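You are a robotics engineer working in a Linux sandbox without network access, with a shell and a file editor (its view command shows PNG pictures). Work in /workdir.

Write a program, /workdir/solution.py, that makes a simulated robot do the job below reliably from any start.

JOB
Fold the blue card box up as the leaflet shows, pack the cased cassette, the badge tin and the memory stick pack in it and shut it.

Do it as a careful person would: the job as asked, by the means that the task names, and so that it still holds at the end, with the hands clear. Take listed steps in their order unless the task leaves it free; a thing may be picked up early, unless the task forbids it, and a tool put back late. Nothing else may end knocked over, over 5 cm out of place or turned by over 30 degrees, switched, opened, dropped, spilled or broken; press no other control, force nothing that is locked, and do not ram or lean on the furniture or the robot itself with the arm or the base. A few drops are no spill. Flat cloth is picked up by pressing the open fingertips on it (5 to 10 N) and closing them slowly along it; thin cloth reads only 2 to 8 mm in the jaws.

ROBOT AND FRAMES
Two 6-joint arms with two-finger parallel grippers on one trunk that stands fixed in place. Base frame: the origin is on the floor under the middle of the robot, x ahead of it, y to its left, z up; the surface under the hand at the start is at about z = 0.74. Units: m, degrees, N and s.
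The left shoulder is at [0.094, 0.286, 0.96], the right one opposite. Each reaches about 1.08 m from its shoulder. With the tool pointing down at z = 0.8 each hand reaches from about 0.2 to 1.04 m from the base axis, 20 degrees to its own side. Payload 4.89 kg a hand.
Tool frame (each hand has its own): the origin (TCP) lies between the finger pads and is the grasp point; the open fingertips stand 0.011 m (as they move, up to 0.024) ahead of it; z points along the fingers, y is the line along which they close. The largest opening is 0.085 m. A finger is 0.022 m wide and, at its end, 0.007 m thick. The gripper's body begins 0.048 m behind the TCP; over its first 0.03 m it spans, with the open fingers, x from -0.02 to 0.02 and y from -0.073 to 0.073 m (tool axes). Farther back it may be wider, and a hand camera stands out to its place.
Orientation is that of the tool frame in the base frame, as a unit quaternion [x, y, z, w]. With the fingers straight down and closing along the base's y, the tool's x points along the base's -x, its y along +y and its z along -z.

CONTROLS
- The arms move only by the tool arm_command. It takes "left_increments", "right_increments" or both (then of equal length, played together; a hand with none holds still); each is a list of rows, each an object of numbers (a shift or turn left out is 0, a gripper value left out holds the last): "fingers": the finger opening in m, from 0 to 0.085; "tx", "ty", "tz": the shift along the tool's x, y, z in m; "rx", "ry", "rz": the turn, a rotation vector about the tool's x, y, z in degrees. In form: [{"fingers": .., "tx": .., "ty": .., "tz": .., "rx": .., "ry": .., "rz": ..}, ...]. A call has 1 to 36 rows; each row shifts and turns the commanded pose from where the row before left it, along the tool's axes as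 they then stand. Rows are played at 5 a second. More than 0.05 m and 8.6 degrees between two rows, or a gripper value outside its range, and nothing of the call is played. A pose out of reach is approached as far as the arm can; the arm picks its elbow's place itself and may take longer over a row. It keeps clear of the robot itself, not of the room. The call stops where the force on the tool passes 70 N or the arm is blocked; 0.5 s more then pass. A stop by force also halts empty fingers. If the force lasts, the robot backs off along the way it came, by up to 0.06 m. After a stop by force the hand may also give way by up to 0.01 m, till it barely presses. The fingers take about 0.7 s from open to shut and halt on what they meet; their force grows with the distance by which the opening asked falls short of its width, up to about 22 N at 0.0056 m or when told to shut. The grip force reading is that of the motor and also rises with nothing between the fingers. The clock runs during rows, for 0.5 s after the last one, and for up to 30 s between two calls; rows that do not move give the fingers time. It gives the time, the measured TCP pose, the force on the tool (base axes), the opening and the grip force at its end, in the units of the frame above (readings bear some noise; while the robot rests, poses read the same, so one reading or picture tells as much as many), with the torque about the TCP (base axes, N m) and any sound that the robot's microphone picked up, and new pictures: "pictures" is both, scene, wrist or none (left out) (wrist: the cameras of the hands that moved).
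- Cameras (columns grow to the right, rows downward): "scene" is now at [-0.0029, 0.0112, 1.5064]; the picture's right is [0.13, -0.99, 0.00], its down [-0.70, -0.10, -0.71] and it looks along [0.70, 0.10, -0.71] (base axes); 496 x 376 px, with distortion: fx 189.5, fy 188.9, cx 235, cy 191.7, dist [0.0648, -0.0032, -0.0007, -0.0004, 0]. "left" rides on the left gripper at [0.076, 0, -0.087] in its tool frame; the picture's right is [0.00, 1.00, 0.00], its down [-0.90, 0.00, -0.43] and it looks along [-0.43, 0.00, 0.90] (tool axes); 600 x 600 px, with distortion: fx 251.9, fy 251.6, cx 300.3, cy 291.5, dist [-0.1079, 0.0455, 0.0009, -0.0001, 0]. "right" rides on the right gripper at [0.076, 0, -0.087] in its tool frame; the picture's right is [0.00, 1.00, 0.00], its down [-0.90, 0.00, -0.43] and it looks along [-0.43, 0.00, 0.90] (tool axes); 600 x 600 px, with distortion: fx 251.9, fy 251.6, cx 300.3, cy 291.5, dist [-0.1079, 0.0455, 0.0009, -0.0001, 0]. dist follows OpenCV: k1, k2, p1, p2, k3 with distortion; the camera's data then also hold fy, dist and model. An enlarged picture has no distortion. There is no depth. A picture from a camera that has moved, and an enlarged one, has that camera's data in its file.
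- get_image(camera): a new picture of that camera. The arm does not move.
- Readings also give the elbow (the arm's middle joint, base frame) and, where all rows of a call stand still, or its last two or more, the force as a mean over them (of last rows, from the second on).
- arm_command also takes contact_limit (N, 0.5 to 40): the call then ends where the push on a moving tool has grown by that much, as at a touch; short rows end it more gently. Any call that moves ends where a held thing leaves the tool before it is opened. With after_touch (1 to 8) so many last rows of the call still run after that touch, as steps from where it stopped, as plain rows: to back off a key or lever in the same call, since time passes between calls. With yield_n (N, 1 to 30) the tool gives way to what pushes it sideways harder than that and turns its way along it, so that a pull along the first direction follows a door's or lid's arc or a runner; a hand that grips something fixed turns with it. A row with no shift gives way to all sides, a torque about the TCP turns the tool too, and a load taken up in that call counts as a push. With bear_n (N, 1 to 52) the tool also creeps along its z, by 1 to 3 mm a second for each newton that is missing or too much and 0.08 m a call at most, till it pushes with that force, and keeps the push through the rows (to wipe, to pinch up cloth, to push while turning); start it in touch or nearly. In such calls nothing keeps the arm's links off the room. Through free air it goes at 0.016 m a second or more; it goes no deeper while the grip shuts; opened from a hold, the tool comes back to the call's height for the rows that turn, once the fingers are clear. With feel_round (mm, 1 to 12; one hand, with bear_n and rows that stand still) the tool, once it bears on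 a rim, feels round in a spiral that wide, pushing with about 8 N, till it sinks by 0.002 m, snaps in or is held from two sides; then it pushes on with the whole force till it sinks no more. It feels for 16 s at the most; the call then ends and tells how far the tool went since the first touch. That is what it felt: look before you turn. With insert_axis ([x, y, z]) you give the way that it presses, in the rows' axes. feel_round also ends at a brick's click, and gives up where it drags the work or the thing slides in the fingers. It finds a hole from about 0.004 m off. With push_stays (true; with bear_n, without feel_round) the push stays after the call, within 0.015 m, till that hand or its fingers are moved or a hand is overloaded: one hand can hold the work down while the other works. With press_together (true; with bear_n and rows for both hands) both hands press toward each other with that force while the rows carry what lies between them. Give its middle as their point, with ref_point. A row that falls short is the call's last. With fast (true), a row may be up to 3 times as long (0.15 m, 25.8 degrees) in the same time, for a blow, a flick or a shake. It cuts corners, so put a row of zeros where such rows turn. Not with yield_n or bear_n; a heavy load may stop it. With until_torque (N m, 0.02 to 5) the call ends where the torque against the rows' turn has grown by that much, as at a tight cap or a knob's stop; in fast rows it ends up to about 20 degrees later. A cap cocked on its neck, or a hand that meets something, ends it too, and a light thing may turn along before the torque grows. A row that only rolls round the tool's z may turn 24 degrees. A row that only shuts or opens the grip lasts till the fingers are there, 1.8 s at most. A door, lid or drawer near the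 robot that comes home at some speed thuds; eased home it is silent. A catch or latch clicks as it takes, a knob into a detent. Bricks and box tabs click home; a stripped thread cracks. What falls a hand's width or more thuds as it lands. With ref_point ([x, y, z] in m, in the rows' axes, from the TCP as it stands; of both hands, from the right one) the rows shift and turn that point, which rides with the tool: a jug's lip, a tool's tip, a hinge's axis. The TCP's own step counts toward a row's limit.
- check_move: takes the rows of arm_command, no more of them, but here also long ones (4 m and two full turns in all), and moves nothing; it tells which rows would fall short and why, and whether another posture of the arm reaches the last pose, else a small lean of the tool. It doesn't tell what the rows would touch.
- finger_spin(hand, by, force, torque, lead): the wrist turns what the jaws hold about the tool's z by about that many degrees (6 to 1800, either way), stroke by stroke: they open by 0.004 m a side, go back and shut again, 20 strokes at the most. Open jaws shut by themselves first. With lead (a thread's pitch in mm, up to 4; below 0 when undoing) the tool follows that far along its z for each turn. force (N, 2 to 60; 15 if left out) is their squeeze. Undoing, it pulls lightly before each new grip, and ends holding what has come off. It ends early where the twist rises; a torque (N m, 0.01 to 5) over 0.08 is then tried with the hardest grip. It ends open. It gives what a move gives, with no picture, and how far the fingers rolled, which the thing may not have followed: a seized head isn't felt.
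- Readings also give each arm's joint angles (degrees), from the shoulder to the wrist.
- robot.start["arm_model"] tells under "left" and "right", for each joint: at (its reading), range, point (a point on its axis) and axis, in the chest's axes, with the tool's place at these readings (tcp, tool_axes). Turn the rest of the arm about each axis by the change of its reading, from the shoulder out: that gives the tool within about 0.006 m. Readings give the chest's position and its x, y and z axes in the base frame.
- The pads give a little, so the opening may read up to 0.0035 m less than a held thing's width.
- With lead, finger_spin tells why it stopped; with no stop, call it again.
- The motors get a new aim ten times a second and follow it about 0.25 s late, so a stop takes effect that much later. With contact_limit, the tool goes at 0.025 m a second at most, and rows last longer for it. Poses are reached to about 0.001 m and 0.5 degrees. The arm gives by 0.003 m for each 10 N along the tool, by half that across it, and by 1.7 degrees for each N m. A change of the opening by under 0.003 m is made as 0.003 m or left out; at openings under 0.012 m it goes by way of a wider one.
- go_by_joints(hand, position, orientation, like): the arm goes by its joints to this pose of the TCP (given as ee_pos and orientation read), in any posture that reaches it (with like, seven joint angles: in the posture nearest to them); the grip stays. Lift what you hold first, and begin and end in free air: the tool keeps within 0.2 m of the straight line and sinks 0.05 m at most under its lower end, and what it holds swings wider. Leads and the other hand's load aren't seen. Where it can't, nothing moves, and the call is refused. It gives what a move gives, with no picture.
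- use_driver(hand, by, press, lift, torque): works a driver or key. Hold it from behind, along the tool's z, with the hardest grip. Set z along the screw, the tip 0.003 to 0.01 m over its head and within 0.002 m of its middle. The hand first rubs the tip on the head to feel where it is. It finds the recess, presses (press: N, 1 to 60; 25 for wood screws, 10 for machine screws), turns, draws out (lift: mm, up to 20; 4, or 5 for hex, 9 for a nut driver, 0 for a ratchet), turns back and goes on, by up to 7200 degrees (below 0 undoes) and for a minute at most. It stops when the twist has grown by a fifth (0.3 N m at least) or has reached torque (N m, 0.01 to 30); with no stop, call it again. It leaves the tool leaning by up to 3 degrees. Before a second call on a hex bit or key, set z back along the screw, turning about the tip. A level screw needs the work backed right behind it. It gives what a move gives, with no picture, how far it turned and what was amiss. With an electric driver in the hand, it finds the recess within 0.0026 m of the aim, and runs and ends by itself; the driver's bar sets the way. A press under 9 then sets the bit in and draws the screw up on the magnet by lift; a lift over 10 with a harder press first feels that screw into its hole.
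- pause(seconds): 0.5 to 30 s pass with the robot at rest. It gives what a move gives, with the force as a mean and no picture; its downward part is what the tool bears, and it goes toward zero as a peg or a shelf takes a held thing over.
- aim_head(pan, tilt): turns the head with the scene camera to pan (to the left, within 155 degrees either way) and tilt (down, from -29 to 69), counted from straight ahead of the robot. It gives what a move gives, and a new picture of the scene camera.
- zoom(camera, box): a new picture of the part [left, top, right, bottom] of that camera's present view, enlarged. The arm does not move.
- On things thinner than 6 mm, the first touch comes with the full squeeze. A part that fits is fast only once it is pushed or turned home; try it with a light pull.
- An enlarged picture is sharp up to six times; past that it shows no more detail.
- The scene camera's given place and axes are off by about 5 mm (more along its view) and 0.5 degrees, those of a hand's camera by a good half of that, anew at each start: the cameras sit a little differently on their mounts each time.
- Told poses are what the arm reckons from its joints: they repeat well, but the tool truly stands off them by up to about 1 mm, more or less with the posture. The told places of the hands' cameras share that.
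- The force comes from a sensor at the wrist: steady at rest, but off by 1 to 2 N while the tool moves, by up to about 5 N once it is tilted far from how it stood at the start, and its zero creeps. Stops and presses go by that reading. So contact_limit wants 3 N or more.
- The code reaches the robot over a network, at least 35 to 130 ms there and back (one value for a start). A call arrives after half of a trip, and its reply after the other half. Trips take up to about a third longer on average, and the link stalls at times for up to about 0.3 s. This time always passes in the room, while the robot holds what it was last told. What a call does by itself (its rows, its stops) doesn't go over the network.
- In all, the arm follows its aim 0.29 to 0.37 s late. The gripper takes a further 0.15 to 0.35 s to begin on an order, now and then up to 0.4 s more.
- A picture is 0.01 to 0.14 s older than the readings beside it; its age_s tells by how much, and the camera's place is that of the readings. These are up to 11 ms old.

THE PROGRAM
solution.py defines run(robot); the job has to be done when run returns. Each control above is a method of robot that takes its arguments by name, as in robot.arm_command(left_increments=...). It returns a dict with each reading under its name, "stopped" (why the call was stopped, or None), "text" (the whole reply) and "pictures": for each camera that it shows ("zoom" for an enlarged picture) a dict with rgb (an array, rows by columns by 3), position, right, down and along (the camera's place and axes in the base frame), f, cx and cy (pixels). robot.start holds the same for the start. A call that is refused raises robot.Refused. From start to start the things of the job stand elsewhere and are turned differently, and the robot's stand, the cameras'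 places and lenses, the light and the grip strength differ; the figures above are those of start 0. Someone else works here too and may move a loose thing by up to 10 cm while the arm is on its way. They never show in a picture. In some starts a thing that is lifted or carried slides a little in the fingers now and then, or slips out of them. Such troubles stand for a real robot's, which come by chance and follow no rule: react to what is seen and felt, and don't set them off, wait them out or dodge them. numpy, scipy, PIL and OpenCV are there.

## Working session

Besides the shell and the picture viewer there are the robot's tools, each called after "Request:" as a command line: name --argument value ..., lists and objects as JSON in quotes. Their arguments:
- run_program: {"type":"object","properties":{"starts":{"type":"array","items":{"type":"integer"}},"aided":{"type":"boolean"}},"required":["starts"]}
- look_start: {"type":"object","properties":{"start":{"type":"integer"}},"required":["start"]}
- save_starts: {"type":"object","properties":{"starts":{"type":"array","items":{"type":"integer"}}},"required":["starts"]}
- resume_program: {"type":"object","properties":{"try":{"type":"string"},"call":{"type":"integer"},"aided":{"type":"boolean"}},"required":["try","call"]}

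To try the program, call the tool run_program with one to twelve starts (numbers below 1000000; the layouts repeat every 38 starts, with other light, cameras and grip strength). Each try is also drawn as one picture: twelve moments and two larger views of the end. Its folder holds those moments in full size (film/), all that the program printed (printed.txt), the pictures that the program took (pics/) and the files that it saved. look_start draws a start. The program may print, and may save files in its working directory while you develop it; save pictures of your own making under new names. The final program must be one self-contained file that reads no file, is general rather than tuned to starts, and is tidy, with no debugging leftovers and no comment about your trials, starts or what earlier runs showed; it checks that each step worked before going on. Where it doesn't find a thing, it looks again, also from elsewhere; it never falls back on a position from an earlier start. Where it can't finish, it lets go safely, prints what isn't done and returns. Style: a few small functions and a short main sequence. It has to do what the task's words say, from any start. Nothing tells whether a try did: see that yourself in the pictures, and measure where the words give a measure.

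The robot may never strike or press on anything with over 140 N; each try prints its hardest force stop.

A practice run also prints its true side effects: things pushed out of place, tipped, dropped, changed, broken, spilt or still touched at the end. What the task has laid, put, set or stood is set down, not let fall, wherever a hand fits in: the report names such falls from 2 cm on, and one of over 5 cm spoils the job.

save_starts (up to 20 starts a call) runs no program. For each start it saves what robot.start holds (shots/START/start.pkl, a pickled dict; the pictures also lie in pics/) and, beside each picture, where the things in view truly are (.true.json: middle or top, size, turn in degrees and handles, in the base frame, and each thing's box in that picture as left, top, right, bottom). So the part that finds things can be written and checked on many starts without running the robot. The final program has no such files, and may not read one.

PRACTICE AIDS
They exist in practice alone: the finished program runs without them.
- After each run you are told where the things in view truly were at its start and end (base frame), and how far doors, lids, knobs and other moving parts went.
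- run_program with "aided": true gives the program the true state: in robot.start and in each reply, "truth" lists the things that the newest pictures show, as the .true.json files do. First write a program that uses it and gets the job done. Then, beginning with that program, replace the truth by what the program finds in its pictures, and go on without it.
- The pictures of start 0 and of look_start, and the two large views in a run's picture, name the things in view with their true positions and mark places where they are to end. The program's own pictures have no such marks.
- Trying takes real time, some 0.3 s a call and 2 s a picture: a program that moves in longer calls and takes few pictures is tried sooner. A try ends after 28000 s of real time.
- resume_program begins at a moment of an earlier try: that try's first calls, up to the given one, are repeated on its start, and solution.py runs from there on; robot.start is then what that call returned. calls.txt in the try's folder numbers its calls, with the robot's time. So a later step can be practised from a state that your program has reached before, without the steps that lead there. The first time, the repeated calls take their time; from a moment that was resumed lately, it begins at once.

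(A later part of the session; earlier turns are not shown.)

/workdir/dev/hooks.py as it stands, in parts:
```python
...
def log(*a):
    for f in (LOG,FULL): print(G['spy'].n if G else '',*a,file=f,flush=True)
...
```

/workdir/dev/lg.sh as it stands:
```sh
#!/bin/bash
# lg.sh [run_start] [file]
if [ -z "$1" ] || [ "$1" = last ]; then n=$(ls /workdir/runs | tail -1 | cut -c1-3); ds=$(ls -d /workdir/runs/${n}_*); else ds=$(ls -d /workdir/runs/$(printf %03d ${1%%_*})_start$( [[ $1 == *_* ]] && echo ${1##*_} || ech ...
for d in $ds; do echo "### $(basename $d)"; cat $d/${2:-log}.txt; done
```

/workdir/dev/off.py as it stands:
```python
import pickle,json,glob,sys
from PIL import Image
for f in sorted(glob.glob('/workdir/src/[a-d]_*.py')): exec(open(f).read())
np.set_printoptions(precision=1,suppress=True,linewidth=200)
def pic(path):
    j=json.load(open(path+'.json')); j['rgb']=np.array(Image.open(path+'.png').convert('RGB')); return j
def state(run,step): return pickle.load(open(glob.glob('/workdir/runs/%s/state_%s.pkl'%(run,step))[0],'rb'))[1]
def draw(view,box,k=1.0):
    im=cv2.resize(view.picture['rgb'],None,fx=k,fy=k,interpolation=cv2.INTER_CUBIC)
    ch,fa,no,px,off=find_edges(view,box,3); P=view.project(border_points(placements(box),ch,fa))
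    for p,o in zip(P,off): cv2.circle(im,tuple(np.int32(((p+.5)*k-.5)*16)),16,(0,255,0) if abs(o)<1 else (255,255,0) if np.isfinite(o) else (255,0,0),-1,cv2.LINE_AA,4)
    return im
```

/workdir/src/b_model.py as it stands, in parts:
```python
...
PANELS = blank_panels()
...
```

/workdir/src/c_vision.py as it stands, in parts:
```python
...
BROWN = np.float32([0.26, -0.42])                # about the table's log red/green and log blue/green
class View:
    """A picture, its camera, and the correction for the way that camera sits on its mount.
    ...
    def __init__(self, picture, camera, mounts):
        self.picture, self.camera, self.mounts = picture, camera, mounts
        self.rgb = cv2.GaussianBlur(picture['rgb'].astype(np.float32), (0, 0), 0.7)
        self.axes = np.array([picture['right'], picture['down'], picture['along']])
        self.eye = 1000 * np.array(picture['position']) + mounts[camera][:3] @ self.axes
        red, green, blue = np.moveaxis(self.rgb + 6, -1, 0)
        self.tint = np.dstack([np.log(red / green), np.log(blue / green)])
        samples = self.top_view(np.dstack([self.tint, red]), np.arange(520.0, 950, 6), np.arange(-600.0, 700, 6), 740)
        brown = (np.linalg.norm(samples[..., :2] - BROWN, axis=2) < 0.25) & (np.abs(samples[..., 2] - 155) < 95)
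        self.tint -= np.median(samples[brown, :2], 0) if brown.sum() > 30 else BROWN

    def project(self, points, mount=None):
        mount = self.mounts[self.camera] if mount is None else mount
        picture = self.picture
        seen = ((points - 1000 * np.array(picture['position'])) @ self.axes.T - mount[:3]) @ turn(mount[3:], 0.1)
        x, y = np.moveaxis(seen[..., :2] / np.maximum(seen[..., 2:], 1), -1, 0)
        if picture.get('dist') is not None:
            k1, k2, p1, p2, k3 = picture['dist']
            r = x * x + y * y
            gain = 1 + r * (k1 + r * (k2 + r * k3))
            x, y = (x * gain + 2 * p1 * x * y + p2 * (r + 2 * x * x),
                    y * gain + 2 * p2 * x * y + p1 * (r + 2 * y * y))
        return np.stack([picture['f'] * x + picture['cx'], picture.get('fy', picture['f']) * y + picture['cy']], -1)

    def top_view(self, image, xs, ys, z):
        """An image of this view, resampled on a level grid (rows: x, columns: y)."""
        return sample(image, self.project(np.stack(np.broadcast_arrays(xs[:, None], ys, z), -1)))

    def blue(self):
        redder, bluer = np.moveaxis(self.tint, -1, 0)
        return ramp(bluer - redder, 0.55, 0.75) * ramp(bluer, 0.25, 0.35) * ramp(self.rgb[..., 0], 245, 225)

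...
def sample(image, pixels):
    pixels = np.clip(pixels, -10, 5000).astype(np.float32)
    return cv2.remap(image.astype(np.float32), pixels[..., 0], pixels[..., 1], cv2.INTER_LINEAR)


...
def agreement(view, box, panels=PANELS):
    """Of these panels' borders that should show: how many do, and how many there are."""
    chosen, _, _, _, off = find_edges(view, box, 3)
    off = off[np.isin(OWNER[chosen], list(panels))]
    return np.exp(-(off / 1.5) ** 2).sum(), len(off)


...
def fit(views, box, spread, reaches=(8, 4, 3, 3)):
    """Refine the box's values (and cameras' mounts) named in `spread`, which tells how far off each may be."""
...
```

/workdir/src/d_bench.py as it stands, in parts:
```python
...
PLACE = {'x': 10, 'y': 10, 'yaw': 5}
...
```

Request:
run_program --starts '[2,7,41,43,44,47,52,54]' --aided true

```text
start 2: the program ran to its end; ended at 76 s after 42 calls; force stops 0; side effects: none; picture: runs/048_start2/film.png
truly, at the start (base frame, m): blue card box middle [0.694, -0.08, 0.741], turned -110.0 degrees; cased cassette middle [0.768, 0.123, 0.775], turned 5.0 degrees; blue card box inside top [0.696, -0.081, 0.743], turned -110.0 degrees; badge tin middle [0.582, 0.15, 0.749], turned -16.0 degrees; memory stick pack middle [0.81, 0.238, 0.748], turned 88.0 degrees; blue card box right front ear middle [0.557, -0.157, 0.741], turned to -0.0 degrees (shut 90.0, open 0.0); blue card box right side middle [0.653, -0.192, 0.742], turned to 0.0 degrees (shut 90.0, open 0.0); blue card box front wall middle [0.601, -0.046, 0.741], turned to 0.0 degrees (shut 90.0, open 0.0); blue card box wall top middle [0.577, -0.037, 0.741], turned to 0.0 degrees (shut 90.0, open 0.0); blue card box inner wall middle [0.553, -0.028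, 0.741], turned to 0.0 degrees (shut 90.0, open 0.0); blue card box right back ear middle [0.745, -0.226, 0.742], turned to 0.0 degrees (shut 90.0, open 0.0); tape echo mix knob middle [0.65, 0.356, 0.778], turned to 135.0 degrees (shut 0.0, open 270.0); cover nut middle [0.704, 0.44, 0.855], turned -90.0 degrees; tape echo repeat knob middle [0.65, 0.398, 0.778], turned to 135.0 degrees (shut 0.0, open 270.0); head cover middle [0.704, 0.44, 0.827], turned -90.0 degrees; blue card box back wall middle [0.787, -0.115, 0.741], turned to -0.0 degrees (shut 90.0, open 0.0)
truly, at the end (base frame, m): blue card box middle [0.694, -0.08, 0.741], turned -110.0 degrees; cased cassette middle [0.768, 0.123, 0.775], turned 5.0 degrees; blue card box inside top [0.696, -0.081, 0.743], turned -110.0 degrees; badge tin middle [0.582, 0.15, 0.749], turned -16.0 degrees; memory stick pack middle [0.81, 0.238, 0.748], turned 88.0 degrees; blue card box left front ear middle [0.64, 0.067, 0.742], turned to -0.0 degrees (shut 90.0, open 0.0); blue card box left side middle [0.736, 0.031, 0.741], turned to 0.0 degrees (shut 90.0, open 0.0); blue card box front wall middle [0.601, -0.046, 0.741], turned to 0.0 degrees (shut 90.0, open 0.0); blue card box wall top middle [0.577, -0.037, 0.742], turned to -0.0 degrees (shut 90.0, open 0.0); blue card box left back ear middle [0.828, -0.003, 0.742], turned to 0.0 degrees (shut 90.0, open 0.0); blue card box inner wall middle [0.553, -0.028, 0.742], turned to -0.0 degrees (shut 90.0, open 0.0); blue card box back wall middle [0.787, -0.115, 0.742], turned to 0.0 degrees (shut 90.0, open 0.0); blue card box left lid wing middle [0.916, -0.046, 0.742], turned to -0.0 degrees (shut 90.0, open 0.0); blue card box right front ear middle [0.557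, -0.157, 0.742], turned to -0.0 degrees (shut 90.0, open 0.0); blue card box right side middle [0.653, -0.192, 0.742], turned to 0.0 degrees (shut 90.0, open 0.0); blue card box lid middle [0.875, -0.148, 0.742], turned to -0.0 degrees (shut 90.0, open 0.0)
truly, parts that move: blue card box right front ear turns from 90 (shut) to 0 (open) degrees: -0 at the start, -0 to -0 on the way, -0 at the end; blue card box right side turns from 90 (shut) to 0 (open) degrees: 0 at the start, 0 to 0 on the way, 0 at the end; blue card box front wall turns from 90 (shut) to 0 (open) degrees: 0 at the start, 0 to 0 on the way, 0 at the end; blue card box wall top turns from 90 (shut) to 0 (open) degrees: 0 at the start, 0 to 0 on the way, -0 at the end; blue card box inner wall turns from 90 (shut) to 0 (open) degrees: 0 at the start, 0 to 0 on the way, -0 at the end; blue card box right back ear turns from 90 (shut) to 0 (open) degrees: 0 at the start, 0 to 0 on the way, 0 at the end; tape echo mix knob turns from 0 (shut) to 270 (open) degrees: 135 at the start, 135 to 135 on the way, 135 at the end; tape echo repeat knob turns from 0 (shut) to 270 (open) degrees: 135 at the start, 135 to 135 on the way, 135 at the end
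FAILED in survey Trouble('the cameras do not agree on where the blank lies')

start 7: the program ran to its end; ended at 75 s after 42 calls; force stops 0; side effects: none; picture: runs/048_start7/film.png
truly, at the start (base frame, m): blue card box middle [0.645, -0.038, 0.741], turned -100.0 degrees; cased cassette middle [0.741, 0.147, 0.775], turned -31.0 degrees; blue card box inside top [0.647, -0.038, 0.743], turned -100.0 degrees; badge tin middle [0.629, 0.196, 0.749], turned -29.0 degrees; memory stick pack middle [0.87, 0.133, 0.748], turned 127.0 degrees; cover nut middle [0.754, 0.39, 0.855], turned -90.0 degrees; head cover middle [0.754, 0.39, 0.827], turned -90.0 degrees; tape echo repeat knob middle [0.7, 0.348, 0.778], turned to 135.0 degrees (shut 0.0, open 270.0); tape echo time knob middle [0.7, 0.39, 0.778], turned to 135.0 degrees (shut 0.0, open 270.0); tape echo mix knob middle [0.7, 0.306, 0.778], turned to 135.0 degrees (shut 0.0, open 270.0); tape echo middle [0.789, 0.39, 0.8], turned -90.0 degrees; blue card box right front ear middle [0.525, -0.138, 0.741], turned to -0.0 degrees (shut 90.0, open 0.0); blue card box right side middle [0.625, -0.155, 0.741], turned to 0.0 degrees (shut 90.0, open 0.0); cracked pinch roller middle [0.69, 0.58, 0.747], turned -90.0 degrees; blue card box front wall middle [0.547, -0.021, 0.741], turned to -0.0 degrees (shut 90.0, open 0.0); blue card box wall top middle [0.522, -0.017, 0.741], turned to -0.0 degrees (shut 90.0, open 0.0)
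truly, at the end (base frame, m): blue card box middle [0.645, -0.038, 0.741], turned -100.0 degrees; cased cassette middle [0.741, 0.147, 0.775], turned -31.0 degrees; blue card box inside top [0.647, -0.038, 0.743], turned -100.0 degrees; badge tin middle [0.629, 0.196, 0.749], turned -29.0 degrees; memory stick pack middle [0.87, 0.133, 0.748], turned 127.0 degrees; blue card box left side middle [0.665, 0.08, 0.742], turned to 0.0 degrees (shut 90.0, open 0.0); blue card box left front ear middle [0.565, 0.097, 0.742], turned to 0.0 degrees (shut 90.0, open 0.0); blue card box left back ear middle [0.762, 0.063, 0.742], turned to 0.0 degrees (shut 90.0, open 0.0); blue card box front wall middle [0.547, -0.021, 0.741], turned to -0.0 degrees (shut 90.0, open 0.0); blue card box wall top middle [0.522, -0.017, 0.741], turned to -0.0 degrees (shut 90.0, open 0.0); blue card box inner wall middle [0.497, -0.012, 0.741], turned to -0.0 degrees (shut 90.0, open 0.0); blue card box back wall middle [0.743, -0.055, 0.741], turned to 0.0 degrees (shut 90.0, open 0.0); blue card box left lid wing middle [0.857, 0.037, 0.741], turned to 0.0 degrees (shut 90.0, open 0.0); cover nut middle [0.754, 0.39, 0.855], turned -90.0 degrees; head cover middle [0.754, 0.39, 0.827], turned -90.0 degrees; blue card box lid middle [0.836, -0.07, 0.741], turned to -0.0 degrees (shut 90.0, open 0.0)
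truly, parts that move: tape echo repeat knob turns from 0 (shut) to 270 (open) degrees: 135 at the start, 135 to 135 on the way, 135 at the end; tape echo time knob turns from 0 (shut) to 270 (open) degrees: 135 at the start, 135 to 135 on the way, 135 at the end; tape echo mix knob turns from 0 (shut) to 270 (open) degrees: 135 at the start, 135 to 135 on the way, 135 at the end; blue card box right front ear turns from 90 (shut) to 0 (open) degrees: -0 at the start, -0 to -0 on the way, 0 at the end; blue card box right side turns from 90 (shut) to 0 (open) degrees: 0 at the start, 0 to 0 on the way, 0 at the end; blue card box front wall turns from 90 (shut) to 0 (open) degrees: -0 at the start, -0 to -0 on the way, -0 at the end; blue card box wall top turns from 90 (shut) to 0 (open) degrees: -0 at the start, -0 to -0 on the way, -0 at the end; blue card box left front ear turns from 90 (shut) to 0 (open) degrees: -0 at the start, -0 to -0 on the way, 0 at the end
FAILED in survey Trouble('the cameras do not agree on where the blank lies')

start 41: the program ran to its end; ended at 289 s after 140 calls; force stops 0; side effects: set tin is still touched; picture: runs/048_start41/film.png
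truly, at the start (base frame, m): blue card box middle [0.732, -0.173, 0.742], turned 161.0 degrees; cased cassette middle [0.784, 0.055, 0.775], turned 34.0 degrees; blue card box inside top [0.732, -0.175, 0.743], turned 161.0 degrees; badge tin middle [0.651, 0.184, 0.749], turned -104.0 degrees; memory stick pack middle [0.663, 0.079, 0.748], turned -23.0 degrees; blue card box back wall middle [0.699, -0.267, 0.742], turned to 0.4 degrees (shut 90.0, open 0.0); blue card box lid middle [0.668, -0.356, 0.743], turned to 0.4 degrees (shut 90.0, open 0.0); blue card box left back ear middle [0.811, -0.306, 0.742], turned to -0.0 degrees (shut 90.0, open 0.0); tape echo mix knob middle [0.7, 0.256, 0.778], turned to 135.0 degrees (shut 0.0, open 270.0); blue card box left lid wing middle [0.77, -0.395, 0.743], turned to 0.0 degrees (shut 90.0, open 0.0); tape echo repeat knob middle [0.7, 0.298, 0.778], turned to 135.0 degrees (shut 0.0, open 270.0); blue card box left side middle [0.845, -0.213, 0.742], turned to -0.0 degrees (shut 90.0, open 0.0); blue card box right back ear middle [0.587, -0.227, 0.742], turned to 0.0 degrees (shut 90.0, open 0.0); blue card box lid flap middle [0.638, -0.44, 0.744], turned to -0.0 degrees (shut 90.0, open 0.0); blue card box right lid wing middle [0.564, -0.322, 0.743], turned to -0.0 degrees (shut 90.0, open 0.0); tape echo time knob middle [0.7, 0.34, 0.778], turned to 135.0 degrees (shut 0.0, open 270.0)
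truly, at the end (base frame, m): blue card box middle [0.732, -0.173, 0.742], turned 161.0 degrees; cased cassette middle [0.588, 0.38, 0.775], turned 0.0 degrees; blue card box inside top [0.732, -0.175, 0.743], turned 161.0 degrees; badge tin middle [0.651, 0.184, 0.749], turned -104.0 degrees; memory stick pack middle [0.644, 0.128, 0.748], turned -31.0 degrees; tape echo mix knob middle [0.7, 0.256, 0.778], turned to 135.0 degrees (shut 0.0, open 270.0); blue card box right front ear middle [0.654, -0.038, 0.742], turned to 0.0 degrees (shut 90.0, open 0.0); tape echo repeat knob middle [0.7, 0.298, 0.778], turned to 135.0 degrees (shut 0.0, open 270.0); blue card box inner wall middle [0.782, -0.031, 0.742], turned to 0.0 degrees (shut 90.0, open 0.0); tape echo time knob middle [0.7, 0.34, 0.778], turned to 135.0 degrees (shut 0.0, open 270.0); blue card box wall top middle [0.774, -0.055, 0.742], turned to 0.0 degrees (shut 90.0, open 0.0); blue card box front wall middle [0.765, -0.08, 0.742], turned to 0.0 degrees (shut 90.0, open 0.0); head cover middle [0.754, 0.34, 0.827], turned -90.0 degrees; cover nut middle [0.754, 0.34, 0.855], turned -90.0 degrees; tape echo middle [0.789, 0.34, 0.8], turned -90.0 degrees; blue card box right side middle [0.62, -0.134, 0.742], turned to 0.0 degrees (shut 90.0, open 0.0)
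truly, parts that move: blue card box back wall turns from 90 (shut) to 0 (open) degrees: 0.4 at the start, 0.4 to 0.4 on the way, 0.4 at the end; blue card box lid turns from 90 (shut) to 0 (open) degrees: 0.4 at the start, 0.4 to 0.4 on the way, 0.4 at the end; blue card box left back ear turns from 90 (shut) to 0 (open) degrees: -0 at the start, -0 to -0 on the way, 0 at the end; tape echo mix knob turns from 0 (shut) to 270 (open) degrees: 135 at the start, 135 to 135 on the way, 135 at the end; blue card box left lid wing turns from 90 (shut) to 0 (open) degrees: 0 at the start, 0 to 0 on the way, 0 at the end; tape echo repeat knob turns from 0 (shut) to 270 (open) degrees: 135 at the start, 135 to 135 on the way, 135 at the end; blue card box left side turns from 90 (shut) to 0 (open) degrees: -0 at the start, -0 to -0 on the way, 0 at the end; blue card box right back ear turns from 90 (shut) to 0 (open) degrees: 0 at the start, 0 to 0 on the way, 0 at the end
FAILED in make_room Trouble('the things to pack could not be moved out of the way')

start 43: the program ran to its end; ended at 78 s after 42 calls; force stops 0; side effects: none; picture: runs/048_start43/film.png
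truly, at the start (base frame, m): blue card box middle [0.647, -0.253, 0.742], turned -120.0 degrees; cased cassette middle [0.774, 0.02, 0.775], turned 21.0 degrees; blue card box inside top [0.648, -0.254, 0.744], turned -120.0 degrees; badge tin middle [0.548, 0.044, 0.749], turned -18.0 degrees; memory stick pack middle [0.643, 0.074, 0.748], turned 80.0 degrees; tape echo mix knob middle [0.6, 0.256, 0.778], turned to 135.0 degrees (shut 0.0, open 270.0); cover nut middle [0.654, 0.34, 0.855], turned -90.0 degrees; tape echo repeat knob middle [0.6, 0.298, 0.778], turned to 135.0 degrees (shut 0.0, open 270.0); head cover middle [0.654, 0.34, 0.827], turned -90.0 degrees; tape echo time knob middle [0.6, 0.34, 0.778], turned to 135.0 degrees (shut 0.0, open 270.0); blue card box right side middle [0.587, -0.356, 0.742], turned to 0.0 degrees (shut 90.0, open 0.0); blue card box right front ear middle [0.499, -0.305, 0.742], turned to -0.0 degrees (shut 90.0, open 0.0); blue card box right back ear middle [0.672, -0.406, 0.743], turned to 0.6 degrees (shut 90.0, open 0.0); blue card box front wall middle [0.561, -0.203, 0.742], turned to -0.0 degrees (shut 90.0, open 0.0); blue card box left front ear middle [0.618, -0.099, 0.742], turned to 0.1 degrees (shut 90.0, open 0.0); tape echo middle [0.689, 0.34, 0.8], turned -90.0 degrees
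truly, at the end (base frame, m): blue card box middle [0.647, -0.253, 0.742], turned -120.0 degrees; cased cassette middle [0.774, 0.02, 0.775], turned 21.0 degrees; blue card box inside top [0.648, -0.254, 0.744], turned -120.0 degrees; badge tin middle [0.548, 0.044, 0.749], turned -18.0 degrees; memory stick pack middle [0.643, 0.074, 0.748], turned 80.0 degrees; blue card box left front ear middle [0.618, -0.099, 0.742], turned to 0.1 degrees (shut 90.0, open 0.0); blue card box left side middle [0.706, -0.15, 0.742], turned to 0.0 degrees (shut 90.0, open 0.0); blue card box front wall middle [0.561, -0.203, 0.742], turned to 0.1 degrees (shut 90.0, open 0.0); blue card box wall top middle [0.538, -0.19, 0.742], turned to -0.0 degrees (shut 90.0, open 0.0); blue card box inner wall middle [0.516, -0.178, 0.742], turned to -0.0 degrees (shut 90.0, open 0.0); blue card box left back ear middle [0.792, -0.2, 0.742], turned to 0.0 degrees (shut 90.0, open 0.0); blue card box back wall middle [0.732, -0.303, 0.742], turned to -0.0 degrees (shut 90.0, open 0.0); teal t-shirt middle [0.675, -0.558, 0.766], its own corners (two of the hem, then the upper outer ends) [[0.62, -0.581, 0.746], [0.646, -0.534, 0.742], [0.684, -0.591, 0.741], [0.665, -0.416, 0.749]], the middle of its top edge [0.715, -0.52, 0.742], 20% lying open; blue card box right front ear middle [0.499, -0.305, 0.742], turned to 0.0 degrees (shut 90.0, open 0.0); blue card box right side middle [0.587, -0.356, 0.742], turned to 0.1 degrees (shut 90.0, open 0.0); blue card box left lid wing middle [0.871, -0.258, 0.742], turned to 0.0 degrees (shut 90.0, open 0.0)
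truly, parts that move: tape echo mix knob turns from 0 (shut) to 270 (open) degrees: 135 at the start, 135 to 135 on the way, 135 at the end; tape echo repeat knob turns from 0 (shut) to 270 (open) degrees: 135 at the start, 135 to 135 on the way, 135 at the end; tape echo time knob turns from 0 (shut) to 270 (open) degrees: 135 at the start, 135 to 135 on the way, 135 at the end; blue card box right side turns from 90 (shut) to 0 (open) degrees: 0 at the start, 0 to 0.1 on the way, 0.1 at the end; blue card box right front ear turns from 90 (shut) to 0 (open) degrees: -0 at the start, -0 to -0 on the way, 0 at the end; blue card box right back ear turns from 90 (shut) to 0 (open) degrees: 0.6 at the start, 0.6 to 0.9 on the way, 0.9 at the end; blue card box front wall turns from 90 (shut) to 0 (open) degrees: -0 at the start, -0 to 0.1 on the way, 0.1 at the end; blue card box left front ear turns from 90 (shut) to 0 (open) degrees: 0.1 at the start, 0.1 to 0.1 on the way, 0.1 at the end
FAILED in survey Trouble('the cameras do not agree on where the blank lies')

start 44: the program ran to its end; ended at 73 s after 42 calls; force stops 0; side effects: none; picture: runs/048_start44/film.png
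truly, at the start (base frame, m): blue card box middle [0.566, -0.097, 0.741], turned -94.0 degrees; cased cassette middle [0.633, 0.112, 0.775], turned -23.0 degrees; blue card box inside top [0.568, -0.097, 0.743], turned -94.0 degrees; badge tin middle [0.519, 0.117, 0.749], turned 96.0 degrees; memory stick pack middle [0.685, 0.232, 0.748], turned -49.0 degrees; cover nut middle [0.654, 0.44, 0.855], turned -90.0 degrees; tape echo mix knob middle [0.6, 0.356, 0.778], turned to 135.0 degrees (shut 0.0, open 270.0); head cover middle [0.654, 0.44, 0.827], turned -90.0 degrees; tape echo repeat knob middle [0.6, 0.398, 0.778], turned to 135.0 degrees (shut 0.0, open 270.0); blue card box right back ear middle [0.656, -0.223, 0.741], turned to 0.0 degrees (shut 90.0, open 0.0); tape echo time knob middle [0.6, 0.44, 0.778], turned to 135.0 degrees (shut 0.0, open 270.0); blue card box right side middle [0.558, -0.216, 0.741], turned to 0.0 degrees (shut 90.0, open 0.0); blue card box back wall middle [0.665, -0.104, 0.741], turned to -0.0 degrees (shut 90.0, open 0.0); tape echo middle [0.689, 0.44, 0.8], turned -90.0 degrees; blue card box right lid wing middle [0.754, -0.22, 0.741], turned to 0.0 degrees (shut 90.0, open 0.0); blue card box right front ear middle [0.456, -0.208, 0.741], turned to -0.0 degrees (shut 90.0, open 0.0)
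truly, at the end (base frame, m): blue card box middle [0.566, -0.097, 0.741], turned -94.0 degrees; cased cassette middle [0.633, 0.112, 0.775], turned -23.0 degrees; blue card box inside top [0.568, -0.097, 0.743], turned -94.0 degrees; badge tin middle [0.519, 0.117, 0.749], turned 96.0 degrees; memory stick pack middle [0.685, 0.232, 0.748], turned -49.0 degrees; blue card box left side middle [0.575, 0.022, 0.742], turned to 0.0 degrees (shut 90.0, open 0.0); blue card box left front ear middle [0.474, 0.029, 0.742], turned to -0.0 degrees (shut 90.0, open 0.0); blue card box left back ear middle [0.673, 0.015, 0.742], turned to 0.0 degrees (shut 90.0, open 0.0); blue card box front wall middle [0.467, -0.09, 0.741], turned to 0.0 degrees (shut 90.0, open 0.0); blue card box wall top middle [0.442, -0.088, 0.742], turned to -0.0 degrees (shut 90.0, open 0.0); blue card box back wall middle [0.665, -0.104, 0.741], turned to 0.0 degrees (shut 90.0, open 0.0); blue card box inner wall middle [0.416, -0.086, 0.742], turned to -0.0 degrees (shut 90.0, open 0.0); blue card box left lid wing middle [0.77, -0.002, 0.741], turned to 0.0 degrees (shut 90.0, open 0.0); blue card box lid middle [0.759, -0.111, 0.741], turned to -0.0 degrees (shut 90.0, open 0.0); teal t-shirt middle [0.675, -0.458, 0.766], its own corners (two of the hem, then the upper outer ends) [[0.62, -0.481, 0.746], [0.645, -0.434, 0.742], [0.684, -0.492, 0.741], [0.673, -0.312, 0.747]], the middle of its top edge [0.714, -0.42, 0.742], 20% lying open; blue card box right side middle [0.558, -0.216, 0.742], turned to 0.0 degrees (shut 90.0, open 0.0)
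truly, parts that move: tape echo mix knob turns from 0 (shut) to 270 (open) degrees: 135 at the start, 135 to 135 on the way, 135 at the end; tape echo repeat knob turns from 0 (shut) to 270 (open) degrees: 135 at the start, 135 to 135 on the way, 135 at the end; blue card box right back ear turns from 90 (shut) to 0 (open) degrees: 0 at the start, 0 to 0 on the way, 0 at the end; tape echo time knob turns from 0 (shut) to 270 (open) degrees: 135 at the start, 135 to 135 on the way, 135 at the end; blue card box right side turns from 90 (shut) to 0 (open) degrees: 0 at the start, 0 to 0 on the way, 0 at the end; blue card box back wall turns from 90 (shut) to 0 (open) degrees: -0 at the start, -0 to -0 on the way, 0 at the end; blue card box right lid wing turns from 90 (shut) to 0 (open) degrees: 0 at the start, 0 to 0 on the way, 0 at the end; blue card box right front ear turns from 90 (shut) to 0 (open) degrees: -0 at the start, -0 to -0 on the way, 0 at the end
FAILED in survey Trouble('the cameras do not agree on where the blank lies')

start 47: the program ran to its end; ended at 427 s after 247 calls; force stops 0; side effects: merch tee was pushed out of place; picture: runs/048_start47/film.png
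truly, at the start (base frame, m): blue card box middle [0.646, -0.172, 0.742], turned 162.0 degrees; cased cassette middle [0.687, 0.114, 0.775], turned -18.0 degrees; blue card box inside top [0.645, -0.174, 0.744], turned 162.0 degrees; badge tin middle [0.476, 0.132, 0.749], turned -93.0 degrees; memory stick pack middle [0.803, 0.103, 0.748], turned 52.0 degrees; cover nut middle [0.654, 0.39, 0.855], turned -90.0 degrees; head cover middle [0.654, 0.39, 0.827], turned -90.0 degrees; tape echo mix knob middle [0.6, 0.306, 0.778], turned to 135.0 degrees (shut 0.0, open 270.0); tape echo repeat knob middle [0.6, 0.348, 0.778], turned to 135.0 degrees (shut 0.0, open 270.0); tape echo middle [0.689, 0.39, 0.8], turned -90.0 degrees; tape echo time knob middle [0.6, 0.39, 0.778], turned to 135.0 degrees (shut 0.0, open 270.0); blue card box left lid wing middle [0.687, -0.393, 0.743], turned to -0.0 degrees (shut 90.0, open 0.0); teal t-shirt middle [0.674, -0.508, 0.767], its own corners (two of the hem, then the upper outer ends) [[0.62, -0.531, 0.746], [0.646, -0.484, 0.742], [0.684, -0.541, 0.741], [0.672, -0.361, 0.748]], the middle of its top edge [0.715, -0.47, 0.742], 20% lying open; blue card box lid middle [0.585, -0.356, 0.743], turned to -0.0 degrees (shut 90.0, open 0.0); blue card box left back ear middle [0.727, -0.303, 0.743], turned to -0.0 degrees (shut 90.0, open 0.0); blue card box back wall middle [0.614, -0.266, 0.743], turned to 0.1 degrees (shut 90.0, open 0.0)
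truly, at the end (base frame, m): blue card box middle [0.562, -0.111, 0.742], turned -95.0 degrees; cased cassette middle [0.488, 0.382, 0.775], turned 0.0 degrees; blue card box inside top [0.564, -0.112, 0.743], turned -95.0 degrees; badge tin middle [0.488, 0.291, 0.749], turned -101.0 degrees; memory stick pack middle [0.489, 0.201, 0.748], turned 0.0 degrees; blue card box left side middle [0.573, 0.007, 0.743], turned to 0.9 degrees (shut 90.0, open 0.0); blue card box left front ear middle [0.472, 0.017, 0.743], turned to 0.9 degrees (shut 90.0, open 0.0); blue card box left back ear middle [0.671, -0.002, 0.743], turned to 0.3 degrees (shut 90.0, open 0.0); blue card box front wall middle [0.463, -0.102, 0.742], turned to 0.2 degrees (shut 90.0, open 0.0); blue card box wall top middle [0.437, -0.1, 0.742], turned to 0.0 degrees (shut 90.0, open 0.0); blue card box back wall middle [0.661, -0.121, 0.742], turned to 0.0 degrees (shut 90.0, open 0.0); blue card box inner wall middle [0.412, -0.097, 0.742], turned to 0.0 degrees (shut 90.0, open 0.0); blue card box left lid wing middle [0.767, -0.021, 0.744], turned to 1.1 degrees (shut 90.0, open 0.0); tape echo mix knob middle [0.6, 0.306, 0.778], turned to 135.0 degrees (shut 0.0, open 270.0); blue card box lid middle [0.754, -0.129, 0.743], turned to 1.2 degrees (shut 90.0, open 0.0); blue card box right side middle [0.551, -0.23, 0.742], turned to 0.7 degrees (shut 90.0, open 0.0)
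truly, parts that move: tape echo mix knob turns from 0 (shut) to 270 (open) degrees: 135 at the start, 135 to 135 on the way, 135 at the end; tape echo repeat knob turns from 0 (shut) to 270 (open) degrees: 135 at the start, 135 to 135 on the way, 135 at the end; tape echo time knob turns from 0 (shut) to 270 (open) degrees: 135 at the start, 135 to 135 on the way, 135 at the end; blue card box left lid wing turns from 90 (shut) to 0 (open) degrees: -0 at the start, -0 to 1.2 on the way, 1.1 at the end; blue card box lid turns from 90 (shut) to 0 (open) degrees: -0 at the start, -0 to 1.3 on the way, 1.2 at the end; blue card box left back ear turns from 90 (shut) to 0 (open) degrees: -0 at the start, -0 to 0.7 on the way, 0.3 at the end; blue card box back wall turns from 90 (shut) to 0 (open) degrees: 0.1 at the start, -0.2 to 0.9 on the way, 0 at the end; blue card box right lid wing turns from 90 (shut) to 0 (open) degrees: -0 at the start, -0 to 1.4 on the way, 0.7 at the end
FAILED in bring_blank Trouble('the cameras do not agree on where the blank lies')

start 52: the program ran to its end; ended at 77 s after 42 calls; force stops 0; side effects: none; picture: runs/048_start52/film.png
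truly, at the start (base frame, m): blue card box middle [0.667, 0.021, 0.742], turned -168.0 degrees; cased cassette middle [0.788, 0.204, 0.775], turned -3.0 degrees; blue card box inside top [0.667, 0.02, 0.743], turned -168.0 degrees; badge tin middle [0.734, 0.283, 0.749], turned 134.0 degrees; memory stick pack middle [0.884, 0.069, 0.748], turned 95.0 degrees; blue card box right back ear middle [0.57, -0.099, 0.741], turned to 0.0 degrees (shut 90.0, open 0.0); cover nut middle [0.704, 0.49, 0.855], turned -90.0 degrees; blue card box right lid wing middle [0.599, -0.193, 0.743], turned to -0.0 degrees (shut 90.0, open 0.0); blue card box back wall middle [0.687, -0.076, 0.742], turned to 0.1 degrees (shut 90.0, open 0.0); head cover middle [0.704, 0.49, 0.827], turned -90.0 degrees; blue card box lid middle [0.706, -0.168, 0.742], turned to 0.6 degrees (shut 90.0, open 0.0); blue card box right side middle [0.55, -0.003, 0.742], turned to 0.0 degrees (shut 90.0, open 0.0); tape echo mix knob middle [0.65, 0.406, 0.778], turned to 135.0 degrees (shut 0.0, open 270.0); tape echo repeat knob middle [0.65, 0.448, 0.778], turned to 135.0 degrees (shut 0.0, open 270.0); tape echo time knob middle [0.65, 0.49, 0.778], turned to 135.0 degrees (shut 0.0, open 270.0); blue card box lid flap middle [0.724, -0.256, 0.744], turned to 0.0 degrees (shut 90.0, open 0.0)
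truly, at the end (base frame, m): blue card box middle [0.667, 0.021, 0.741], turned -168.0 degrees; cased cassette middle [0.788, 0.204, 0.775], turned -3.0 degrees; blue card box inside top [0.667, 0.02, 0.743], turned -168.0 degrees; badge tin middle [0.734, 0.283, 0.749], turned 134.0 degrees; memory stick pack middle [0.884, 0.069, 0.748], turned 95.0 degrees; blue card box inner wall middle [0.637, 0.169, 0.742], turned to 0.0 degrees (shut 90.0, open 0.0); blue card box wall top middle [0.642, 0.144, 0.742], turned to 0.0 degrees (shut 90.0, open 0.0); blue card box front wall middle [0.647, 0.119, 0.742], turned to 0.0 degrees (shut 90.0, open 0.0); blue card box left front ear middle [0.763, 0.145, 0.742], turned to 0.0 degrees (shut 90.0, open 0.0); blue card box right front ear middle [0.53, 0.097, 0.742], turned to 0.0 degrees (shut 90.0, open 0.0); blue card box left side middle [0.784, 0.045, 0.742], turned to 0.0 degrees (shut 90.0, open 0.0); blue card box right side middle [0.55, -0.003, 0.742], turned to 0.0 degrees (shut 90.0, open 0.0); blue card box back wall middle [0.687, -0.076, 0.742], turned to 0.1 degrees (shut 90.0, open 0.0); cover nut middle [0.704, 0.49, 0.855], turned -90.0 degrees; blue card box left back ear middle [0.803, -0.052, 0.742], turned to 0.0 degrees (shut 90.0, open 0.0); head cover middle [0.704, 0.49, 0.827], turned -90.0 degrees
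truly, parts that move: blue card box right back ear turns from 90 (shut) to 0 (open) degrees: 0 at the start, 0 to 0 on the way, 0 at the end; blue card box right lid wing turns from 90 (shut) to 0 (open) degrees: -0 at the start, -0 to -0 on the way, -0 at the end; blue card box back wall turns from 90 (shut) to 0 (open) degrees: 0.1 at the start, 0.1 to 0.1 on the way, 0.1 at the end; blue card box lid turns from 90 (shut) to 0 (open) degrees: 0.6 at the start, 0.6 to 0.6 on the way, 0.6 at the end; blue card box right side turns from 90 (shut) to 0 (open) degrees: 0 at the start, 0 to 0 on the way, 0 at the end; tape echo mix knob turns from 0 (shut) to 270 (open) degrees: 135 at the start, 135 to 135 on the way, 135 at the end; tape echo repeat knob turns from 0 (shut) to 270 (open) degrees: 135 at the start, 135 to 135 on the way, 135 at the end; tape echo time knob turns from 0 (shut) to 270 (open) degrees: 135 at the start, 135 to 135 on the way, 135 at the end
FAILED in survey Trouble('the cameras do not agree on where the blank lies')

start 54: the program ran to its end; ended at 1085 s after 513 calls; force stops 0; side effects: none; picture: runs/048_start54/film.png
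truly, at the start (base frame, m): blue card box middle [0.614, -0.128, 0.741], turned -108.0 degrees; cased cassette middle [0.764, 0.119, 0.775], turned -20.0 degrees; blue card box inside top [0.616, -0.128, 0.743], turned -108.0 degrees; badge tin middle [0.601, 0.099, 0.749], turned -15.0 degrees; memory stick pack middle [0.494, 0.114, 0.748], turned -92.0 degrees; cover nut middle [0.654, 0.39, 0.855], turned -90.0 degrees; head cover middle [0.654, 0.39, 0.827], turned -90.0 degrees; tape echo middle [0.689, 0.39, 0.8], turned -90.0 degrees; tape echo mix knob middle [0.6, 0.306, 0.778], turned to 135.0 degrees (shut 0.0, open 270.0); tape echo repeat knob middle [0.6, 0.348, 0.778], turned to 135.0 degrees (shut 0.0, open 270.0); tape echo time knob middle [0.6, 0.39, 0.778], turned to 135.0 degrees (shut 0.0, open 270.0); blue card box right side middle [0.577, -0.241, 0.741], turned to 0.0 degrees (shut 90.0, open 0.0); blue card box right back ear middle [0.67, -0.272, 0.741], turned to 0.0 degrees (shut 90.0, open 0.0); blue card box back wall middle [0.708, -0.159, 0.741], turned to -0.0 degrees (shut 90.0, open 0.0); blue card box right front ear middle [0.48, -0.209, 0.741], turned to -0.0 degrees (shut 90.0, open 0.0); blue card box front wall middle [0.52, -0.096, 0.741], turned to -0.0 degrees (shut 90.0, open 0.0)
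truly, at the end (base frame, m): blue card box middle [0.574, -0.12, 0.741], turned -94.0 degrees; cased cassette middle [0.58, -0.163, 0.751], turned -4.0 degrees; blue card box inside top [0.576, -0.12, 0.743], turned -94.0 degrees; badge tin middle [0.614, -0.08, 0.752], turned -18.0 degrees; memory stick pack middle [0.551, -0.075, 0.751], turned -94.0 degrees; blue card box right lid wing middle [0.57, -0.213, 0.767], turned to 87.6 degrees (shut 90.0, open 0.0); blue card box right side middle [0.567, -0.217, 0.764], turned to 89.7 degrees (shut 90.0, open 0.0); blue card box left side middle [0.581, -0.024, 0.764], turned to 89.3 degrees (shut 90.0, open 0.0); blue card box left lid wing middle [0.582, -0.028, 0.767], turned to 87.5 degrees (shut 90.0, open 0.0); blue card box right back ear middle [0.642, -0.196, 0.764], turned to 90.0 degrees (shut 90.0, open 0.0); blue card box left back ear middle [0.652, -0.054, 0.764], turned to 90.0 degrees (shut 90.0, open 0.0); teal t-shirt middle [0.675, -0.508, 0.766], its own corners (two of the hem, then the upper outer ends) [[0.62, -0.531, 0.746], [0.645, -0.484, 0.742], [0.684, -0.542, 0.741], [0.673, -0.362, 0.747]], the middle of its top edge [0.714, -0.47, 0.742], 20% lying open; tape echo mix knob middle [0.6, 0.306, 0.778], turned to 135.0 degrees (shut 0.0, open 270.0); blue card box lid middle [0.578, -0.121, 0.784], turned to 91.1 degrees (shut 90.0, open 0.0); blue card box wall top middle [0.5, -0.115, 0.787], turned to 87.2 degrees (shut 90.0, open 0.0); tape echo repeat knob middle [0.6, 0.348, 0.778], turned to 135.0 degrees (shut 0.0, open 270.0)
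truly, parts that move: tape echo mix knob turns from 0 (shut) to 270 (open) degrees: 135 at the start, 135 to 135 on the way, 135 at the end; tape echo repeat knob turns from 0 (shut) to 270 (open) degrees: 135 at the start, 135 to 135 on the way, 135 at the end; tape echo time knob turns from 0 (shut) to 270 (open) degrees: 135 at the start, 135 to 135 on the way, 135 at the end; blue card box right side turns from 90 (shut) to 0 (open) degrees: 0 at the start, 0 to 142.6 on the way, 89.7 at the end; blue card box right back ear turns from 90 (shut) to 0 (open) degrees: 0 at the start, -18.4 to 154.8 on the way, 90 at the end; blue card box back wall turns from 90 (shut) to 0 (open) degrees: -0 at the start, -0.4 to 90.5 on the way, 90.5 at the end; blue card box right front ear turns from 90 (shut) to 0 (open) degrees: -0 at the start, -18.5 to 153.4 on the way, 89.6 at the end; blue card box front wall turns from 90 (shut) to 0 (open) degrees: -0 at the start, -0.3 to 90.7 on the way, 89.3 at the end
```

```bash
cd /workdir; dev/lg.sh 48_7 | head -8; cat > dev/t12.py <<'E'
exec(open('dev/off.py').read())
M={'scene':np.zeros(6),'left':np.zeros(6)}
rows=[]
for d in ('048_start2','048_start7','048_start44','048_start52'):
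    ps=sorted(glob.glob('runs/%s/pics/*_left.png'%d))[1:4]
    r=[]
    for p in ps:
        v=View(pic(p[:-4]),'left',M); r.append(cv2.resize(np.hstack([v.picture['rgb'],np.uint8(np.dstack([v.blue()]*3)*255)]),(480,240)))
    rows.append(np.hstack(r))
Image.fromarray(np.vstack(rows)).save('pics/m.png')
E
python3 dev/t12.py
```

```text
### 048_start7
0 == survey t=0
5 look 0.92 643.7,-36.4,-99.7 T(645,-38,-100,0)
11 look 0.92 643.5,-35.8,-99.7 T(645,-38,-100,0)
22 look 0.92 643.9,-35.8,-99.7 T(645,-38,-100,0)
33 look 0.92 643.5,-35.6,-99.7 T(645,-38,-100,0)
42 FAILED Traceback (most recent call last):
  File "solution.py", line 1439, in run
```

View /workdir/pics/m.png

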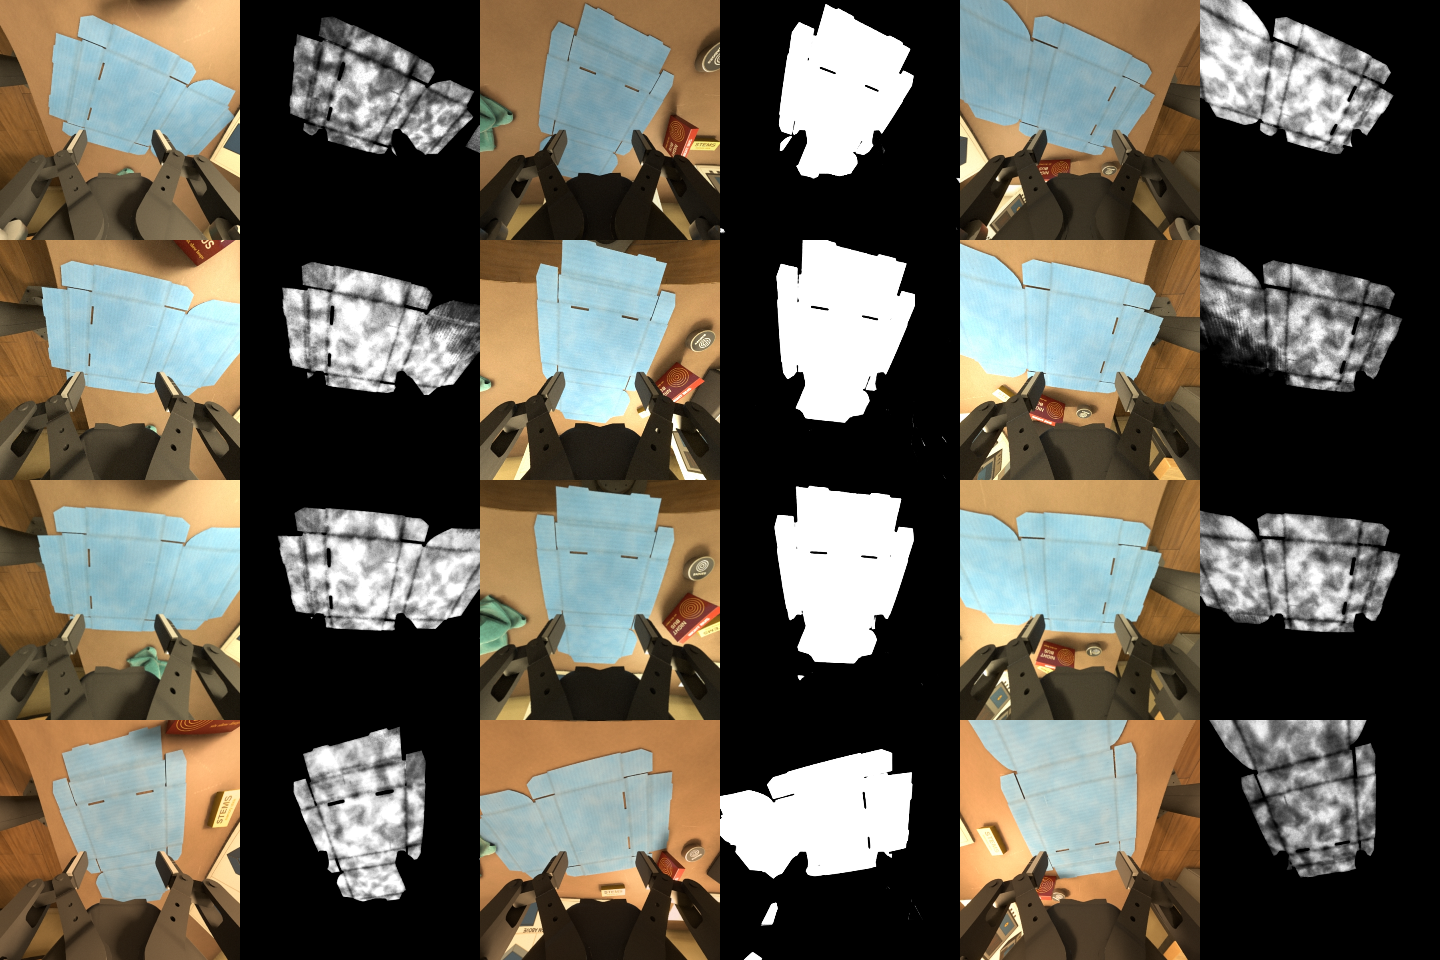

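```bash
cd /workdir; python3 - <<'E'
p='src/c_vision.py'; s=open(p).read()
old=s[s.index("        samples = self.top_view(np.dstack([self.tint, red])"):s.index("    def project")]
new='''        pixels = self.project(np.mgrid[520:950:6, -600:700:6, 740:741].reshape(3, 1, -1).T)
        samples = sample(np.dstack([self.tint, red]), pixels)
        brown = (np.linalg.norm(samples[..., :2] - BROWN, axis=2) < 0.25) & (np.abs(samples[..., 2] - 145) < 105)
        if camera != 'scene':
            brown &= pixels[..., 1] < picture['cy']              # the gripper fills the lower half
        self.tint -= np.median(samples[brown, :2], 0) if brown.sum() > 30 else BROWN

'''
s=s.replace(old,new); open(p,'w').write(s)
E
cat > dev/t13.py <<'E'
exec(open('dev/off.py').read())
import os,re
from multiprocessing import Pool
cv2.setNumThreads(1)
def one(d):
    ls=sorted(glob.glob(d+'/pics/*_left.png'))[1:4]
    z=[p for p in sorted(glob.glob(d+'/pics/*_zoom.png')) if p<ls[0]][-1]
    m=[re.search(r'look \S+ (\S+),(\S+),(\S+) T\((.*?)\)',l) for l in open(d+'/log.txt')]; m=[x for x in m if x][0]
    M={'scene':np.zeros(6),'left':np.zeros(6)}
    views=[View(pic(z[:-4]),'scene',M)]+[View(pic(p[:-4]),'left',M) for p in ls]
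    box={'x':float(m[1]),'y':float(m[2]),'z':739.5,'yaw':float(m[3]),**dict.fromkeys(PANELS,0.0)}
    box=fit(views[:1],box,{**PLACE,'scene':(1,1,12,1,1,1)},(12,6,4))
    box=fit(views,box,{**PLACE,'scene':5,'left':3},(16,10,6,4,3,3))
    return d[5:],' '.join('%.2f'%(a/b) for a,b in (agreement(v,box) for v in views)),'%.1f,%.1f,%.1f'%(box['x'],box['y'],box['yaw']),m[4],M['scene'][:3].round().tolist()
ds={}
for d in sorted(glob.glob('runs/*')):
    if int(d[5:8])>=33 and os.path.exists(d+'/pics/003_zoom.png') and len(glob.glob(d+'/pics/*_left.png'))>3: ds[d.split('start')[1]]=d
for r in Pool().map(one,list(ds.values())): print(*r)
E
python3 dev/t13.py; dev/lg.sh 48_41 | grep -v "held thing" | sed -n '/make_room/,$p' | cut -c1-130 | head -48
```

```text
23 == make_room t=44
25 look 0.73 731.3,-173.3,-199.1 T(732,-173,161,0)
29 above cased 0.81 (109, 17, 70) [784.5  55.5] 34 T (array([784.,  55., 775.]), 34.0, 90) 
33 above cased 0.81 (109, 17, 70) [784.5  54.8] 34 T (array([784.,  55., 775.]), 34.0, 90) 
37 pick True w17.2
46 above badge 0.93 (51, 51, 18) [650.2 183.8] 0 T (array([651., 184., 749.]), -104.0, 0) 
50 above memor 0.88 (78, 34, 17) [663.   79.5] -24 T (array([663.,  79., 748.]), -23.0, 0) 
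54 above memor 0.88 (78, 34, 17) [662.2  79.5] -23 T (array([663.,  79., 748.]), -23.0, 0) 
56 pick False w56.0
59 look 0.73 731.3,-173.3,-199.1 T(732,-173,161,0)
63 above cased 0.79 (109, 17, 70) [588.8 380.2] 0 T (array([588., 380., 775.]), 0.0, 90) 
67 above badge 0.93 (51, 51, 18) [650.2 183.8] 0 T (array([651., 184., 749.]), -104.0, 0) 
71 above memor 0.84 (78, 34, 17) [642.8 129. ] -30 T (array([644., 128., 748.]), -31.0, 0) 
75 above memor 0.84 (78, 34, 17) [642.8 129. ] -31 T (array([644., 128., 748.]), -31.0, 0) 
77 pick False w56.0
80 look 0.73 731.3,-173.3,-199.2 T(732,-173,161,0)
84 above cased 0.77 (109, 17, 70) [588.8 380.2] 1 T (array([588., 380., 775.]), 0.0, 90) 
88 above badge 0.93 (51, 51, 18) [651.  183.8] 0 T (array([651., 184., 749.]), -104.0, 0) 
92 above memor 0.85 (78, 34, 17) [642.8 129. ] -31 T (array([644., 128., 748.]), -31.0, 0) 
96 above memor 0.85 (78, 34, 17) [642.8 129. ] -31 T (array([644., 128., 748.]), -31.0, 0) 
98 pick False w56.4
101 look 0.73 731.2,-173.3,-199.1 T(732,-173,161,0)
105 above cased 0.77 (109, 17, 70) [588.8 380.2] 1 T (array([588., 380., 775.]), 0.0, 90) 
109 above badge 0.93 (51, 51, 18) [651.  183.8] 0 T (array([651., 184., 749.]), -104.0, 0) 
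113 above memor 0.85 (78, 34, 17) [642.8 129. ] -31 T (array([644., 128., 748.]), -31.0, 0) 
117 above memor 0.84 (78, 34, 17) [643.5 129. ] -32 T (array([644., 128., 748.]), -31.0, 0) 
119 pick False w56.4
122 look 0.73 731.4,-173.4,-199.1 T(732,-173,161,0)
126 above cased 0.76 (109, 17, 70) [588.8 380.2] 1 T (array([588., 380., 775.]), 0.0, 90) 
130 above badge 0.93 (51, 51, 18) [651.  183.8] 0 T (array([651., 184., 749.]), -104.0, 0) 
134 above memor 0.85 (78, 34, 17) [642.8 129. ] -31 T (array([644., 128., 748.]), -31.0, 0) 
138 above memor 0.85 (78, 34, 17) [642.8 129. ] -31 T (array([644., 128., 748.]), -31.0, 0) 
140 pick False w56.4
140 FAILED Traceback (most recent call last):
  File "solution.py", line 1439, in run
    try: st(b)
         ~~^^^
  File "solution.py", line 848, in make_room
    raise Trouble('the things to pack could not be moved out of the way')
<run_path>.Trouble: the things to pack could not be moved out of the way
multiprocessing.pool.RemoteTraceback: 
"""
Traceback (most recent call last):
  File "/workdir/dev/t13.py", line 8, in one
    m=[re.search(r'look \S+ (\S+),(\S+),(\S+) T\((.*?)\)',l) for l in open(d+'/log.txt')]; m=[x for x in m if x][0]
                                                                      ~~~~^^^^^^^^^^^^^^
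FileNotFoundError: [Errno 2] No such file or directory: 'runs/034_start18/log.txt'
"""

The above exception was the direct cause of the following exception:

Traceback (most recent call last):
  File "/workdir/dev/t13.py", line 18, in <module>
    for r in Pool().map(one,list(ds.values())): print(*r)
             ~~~~~~~~~~^^^^^^^^^^^^^^^^^^^^^^^
FileNotFoundError: [Errno 2] No such file or directory: 'runs/034_start18/log.txt'
```

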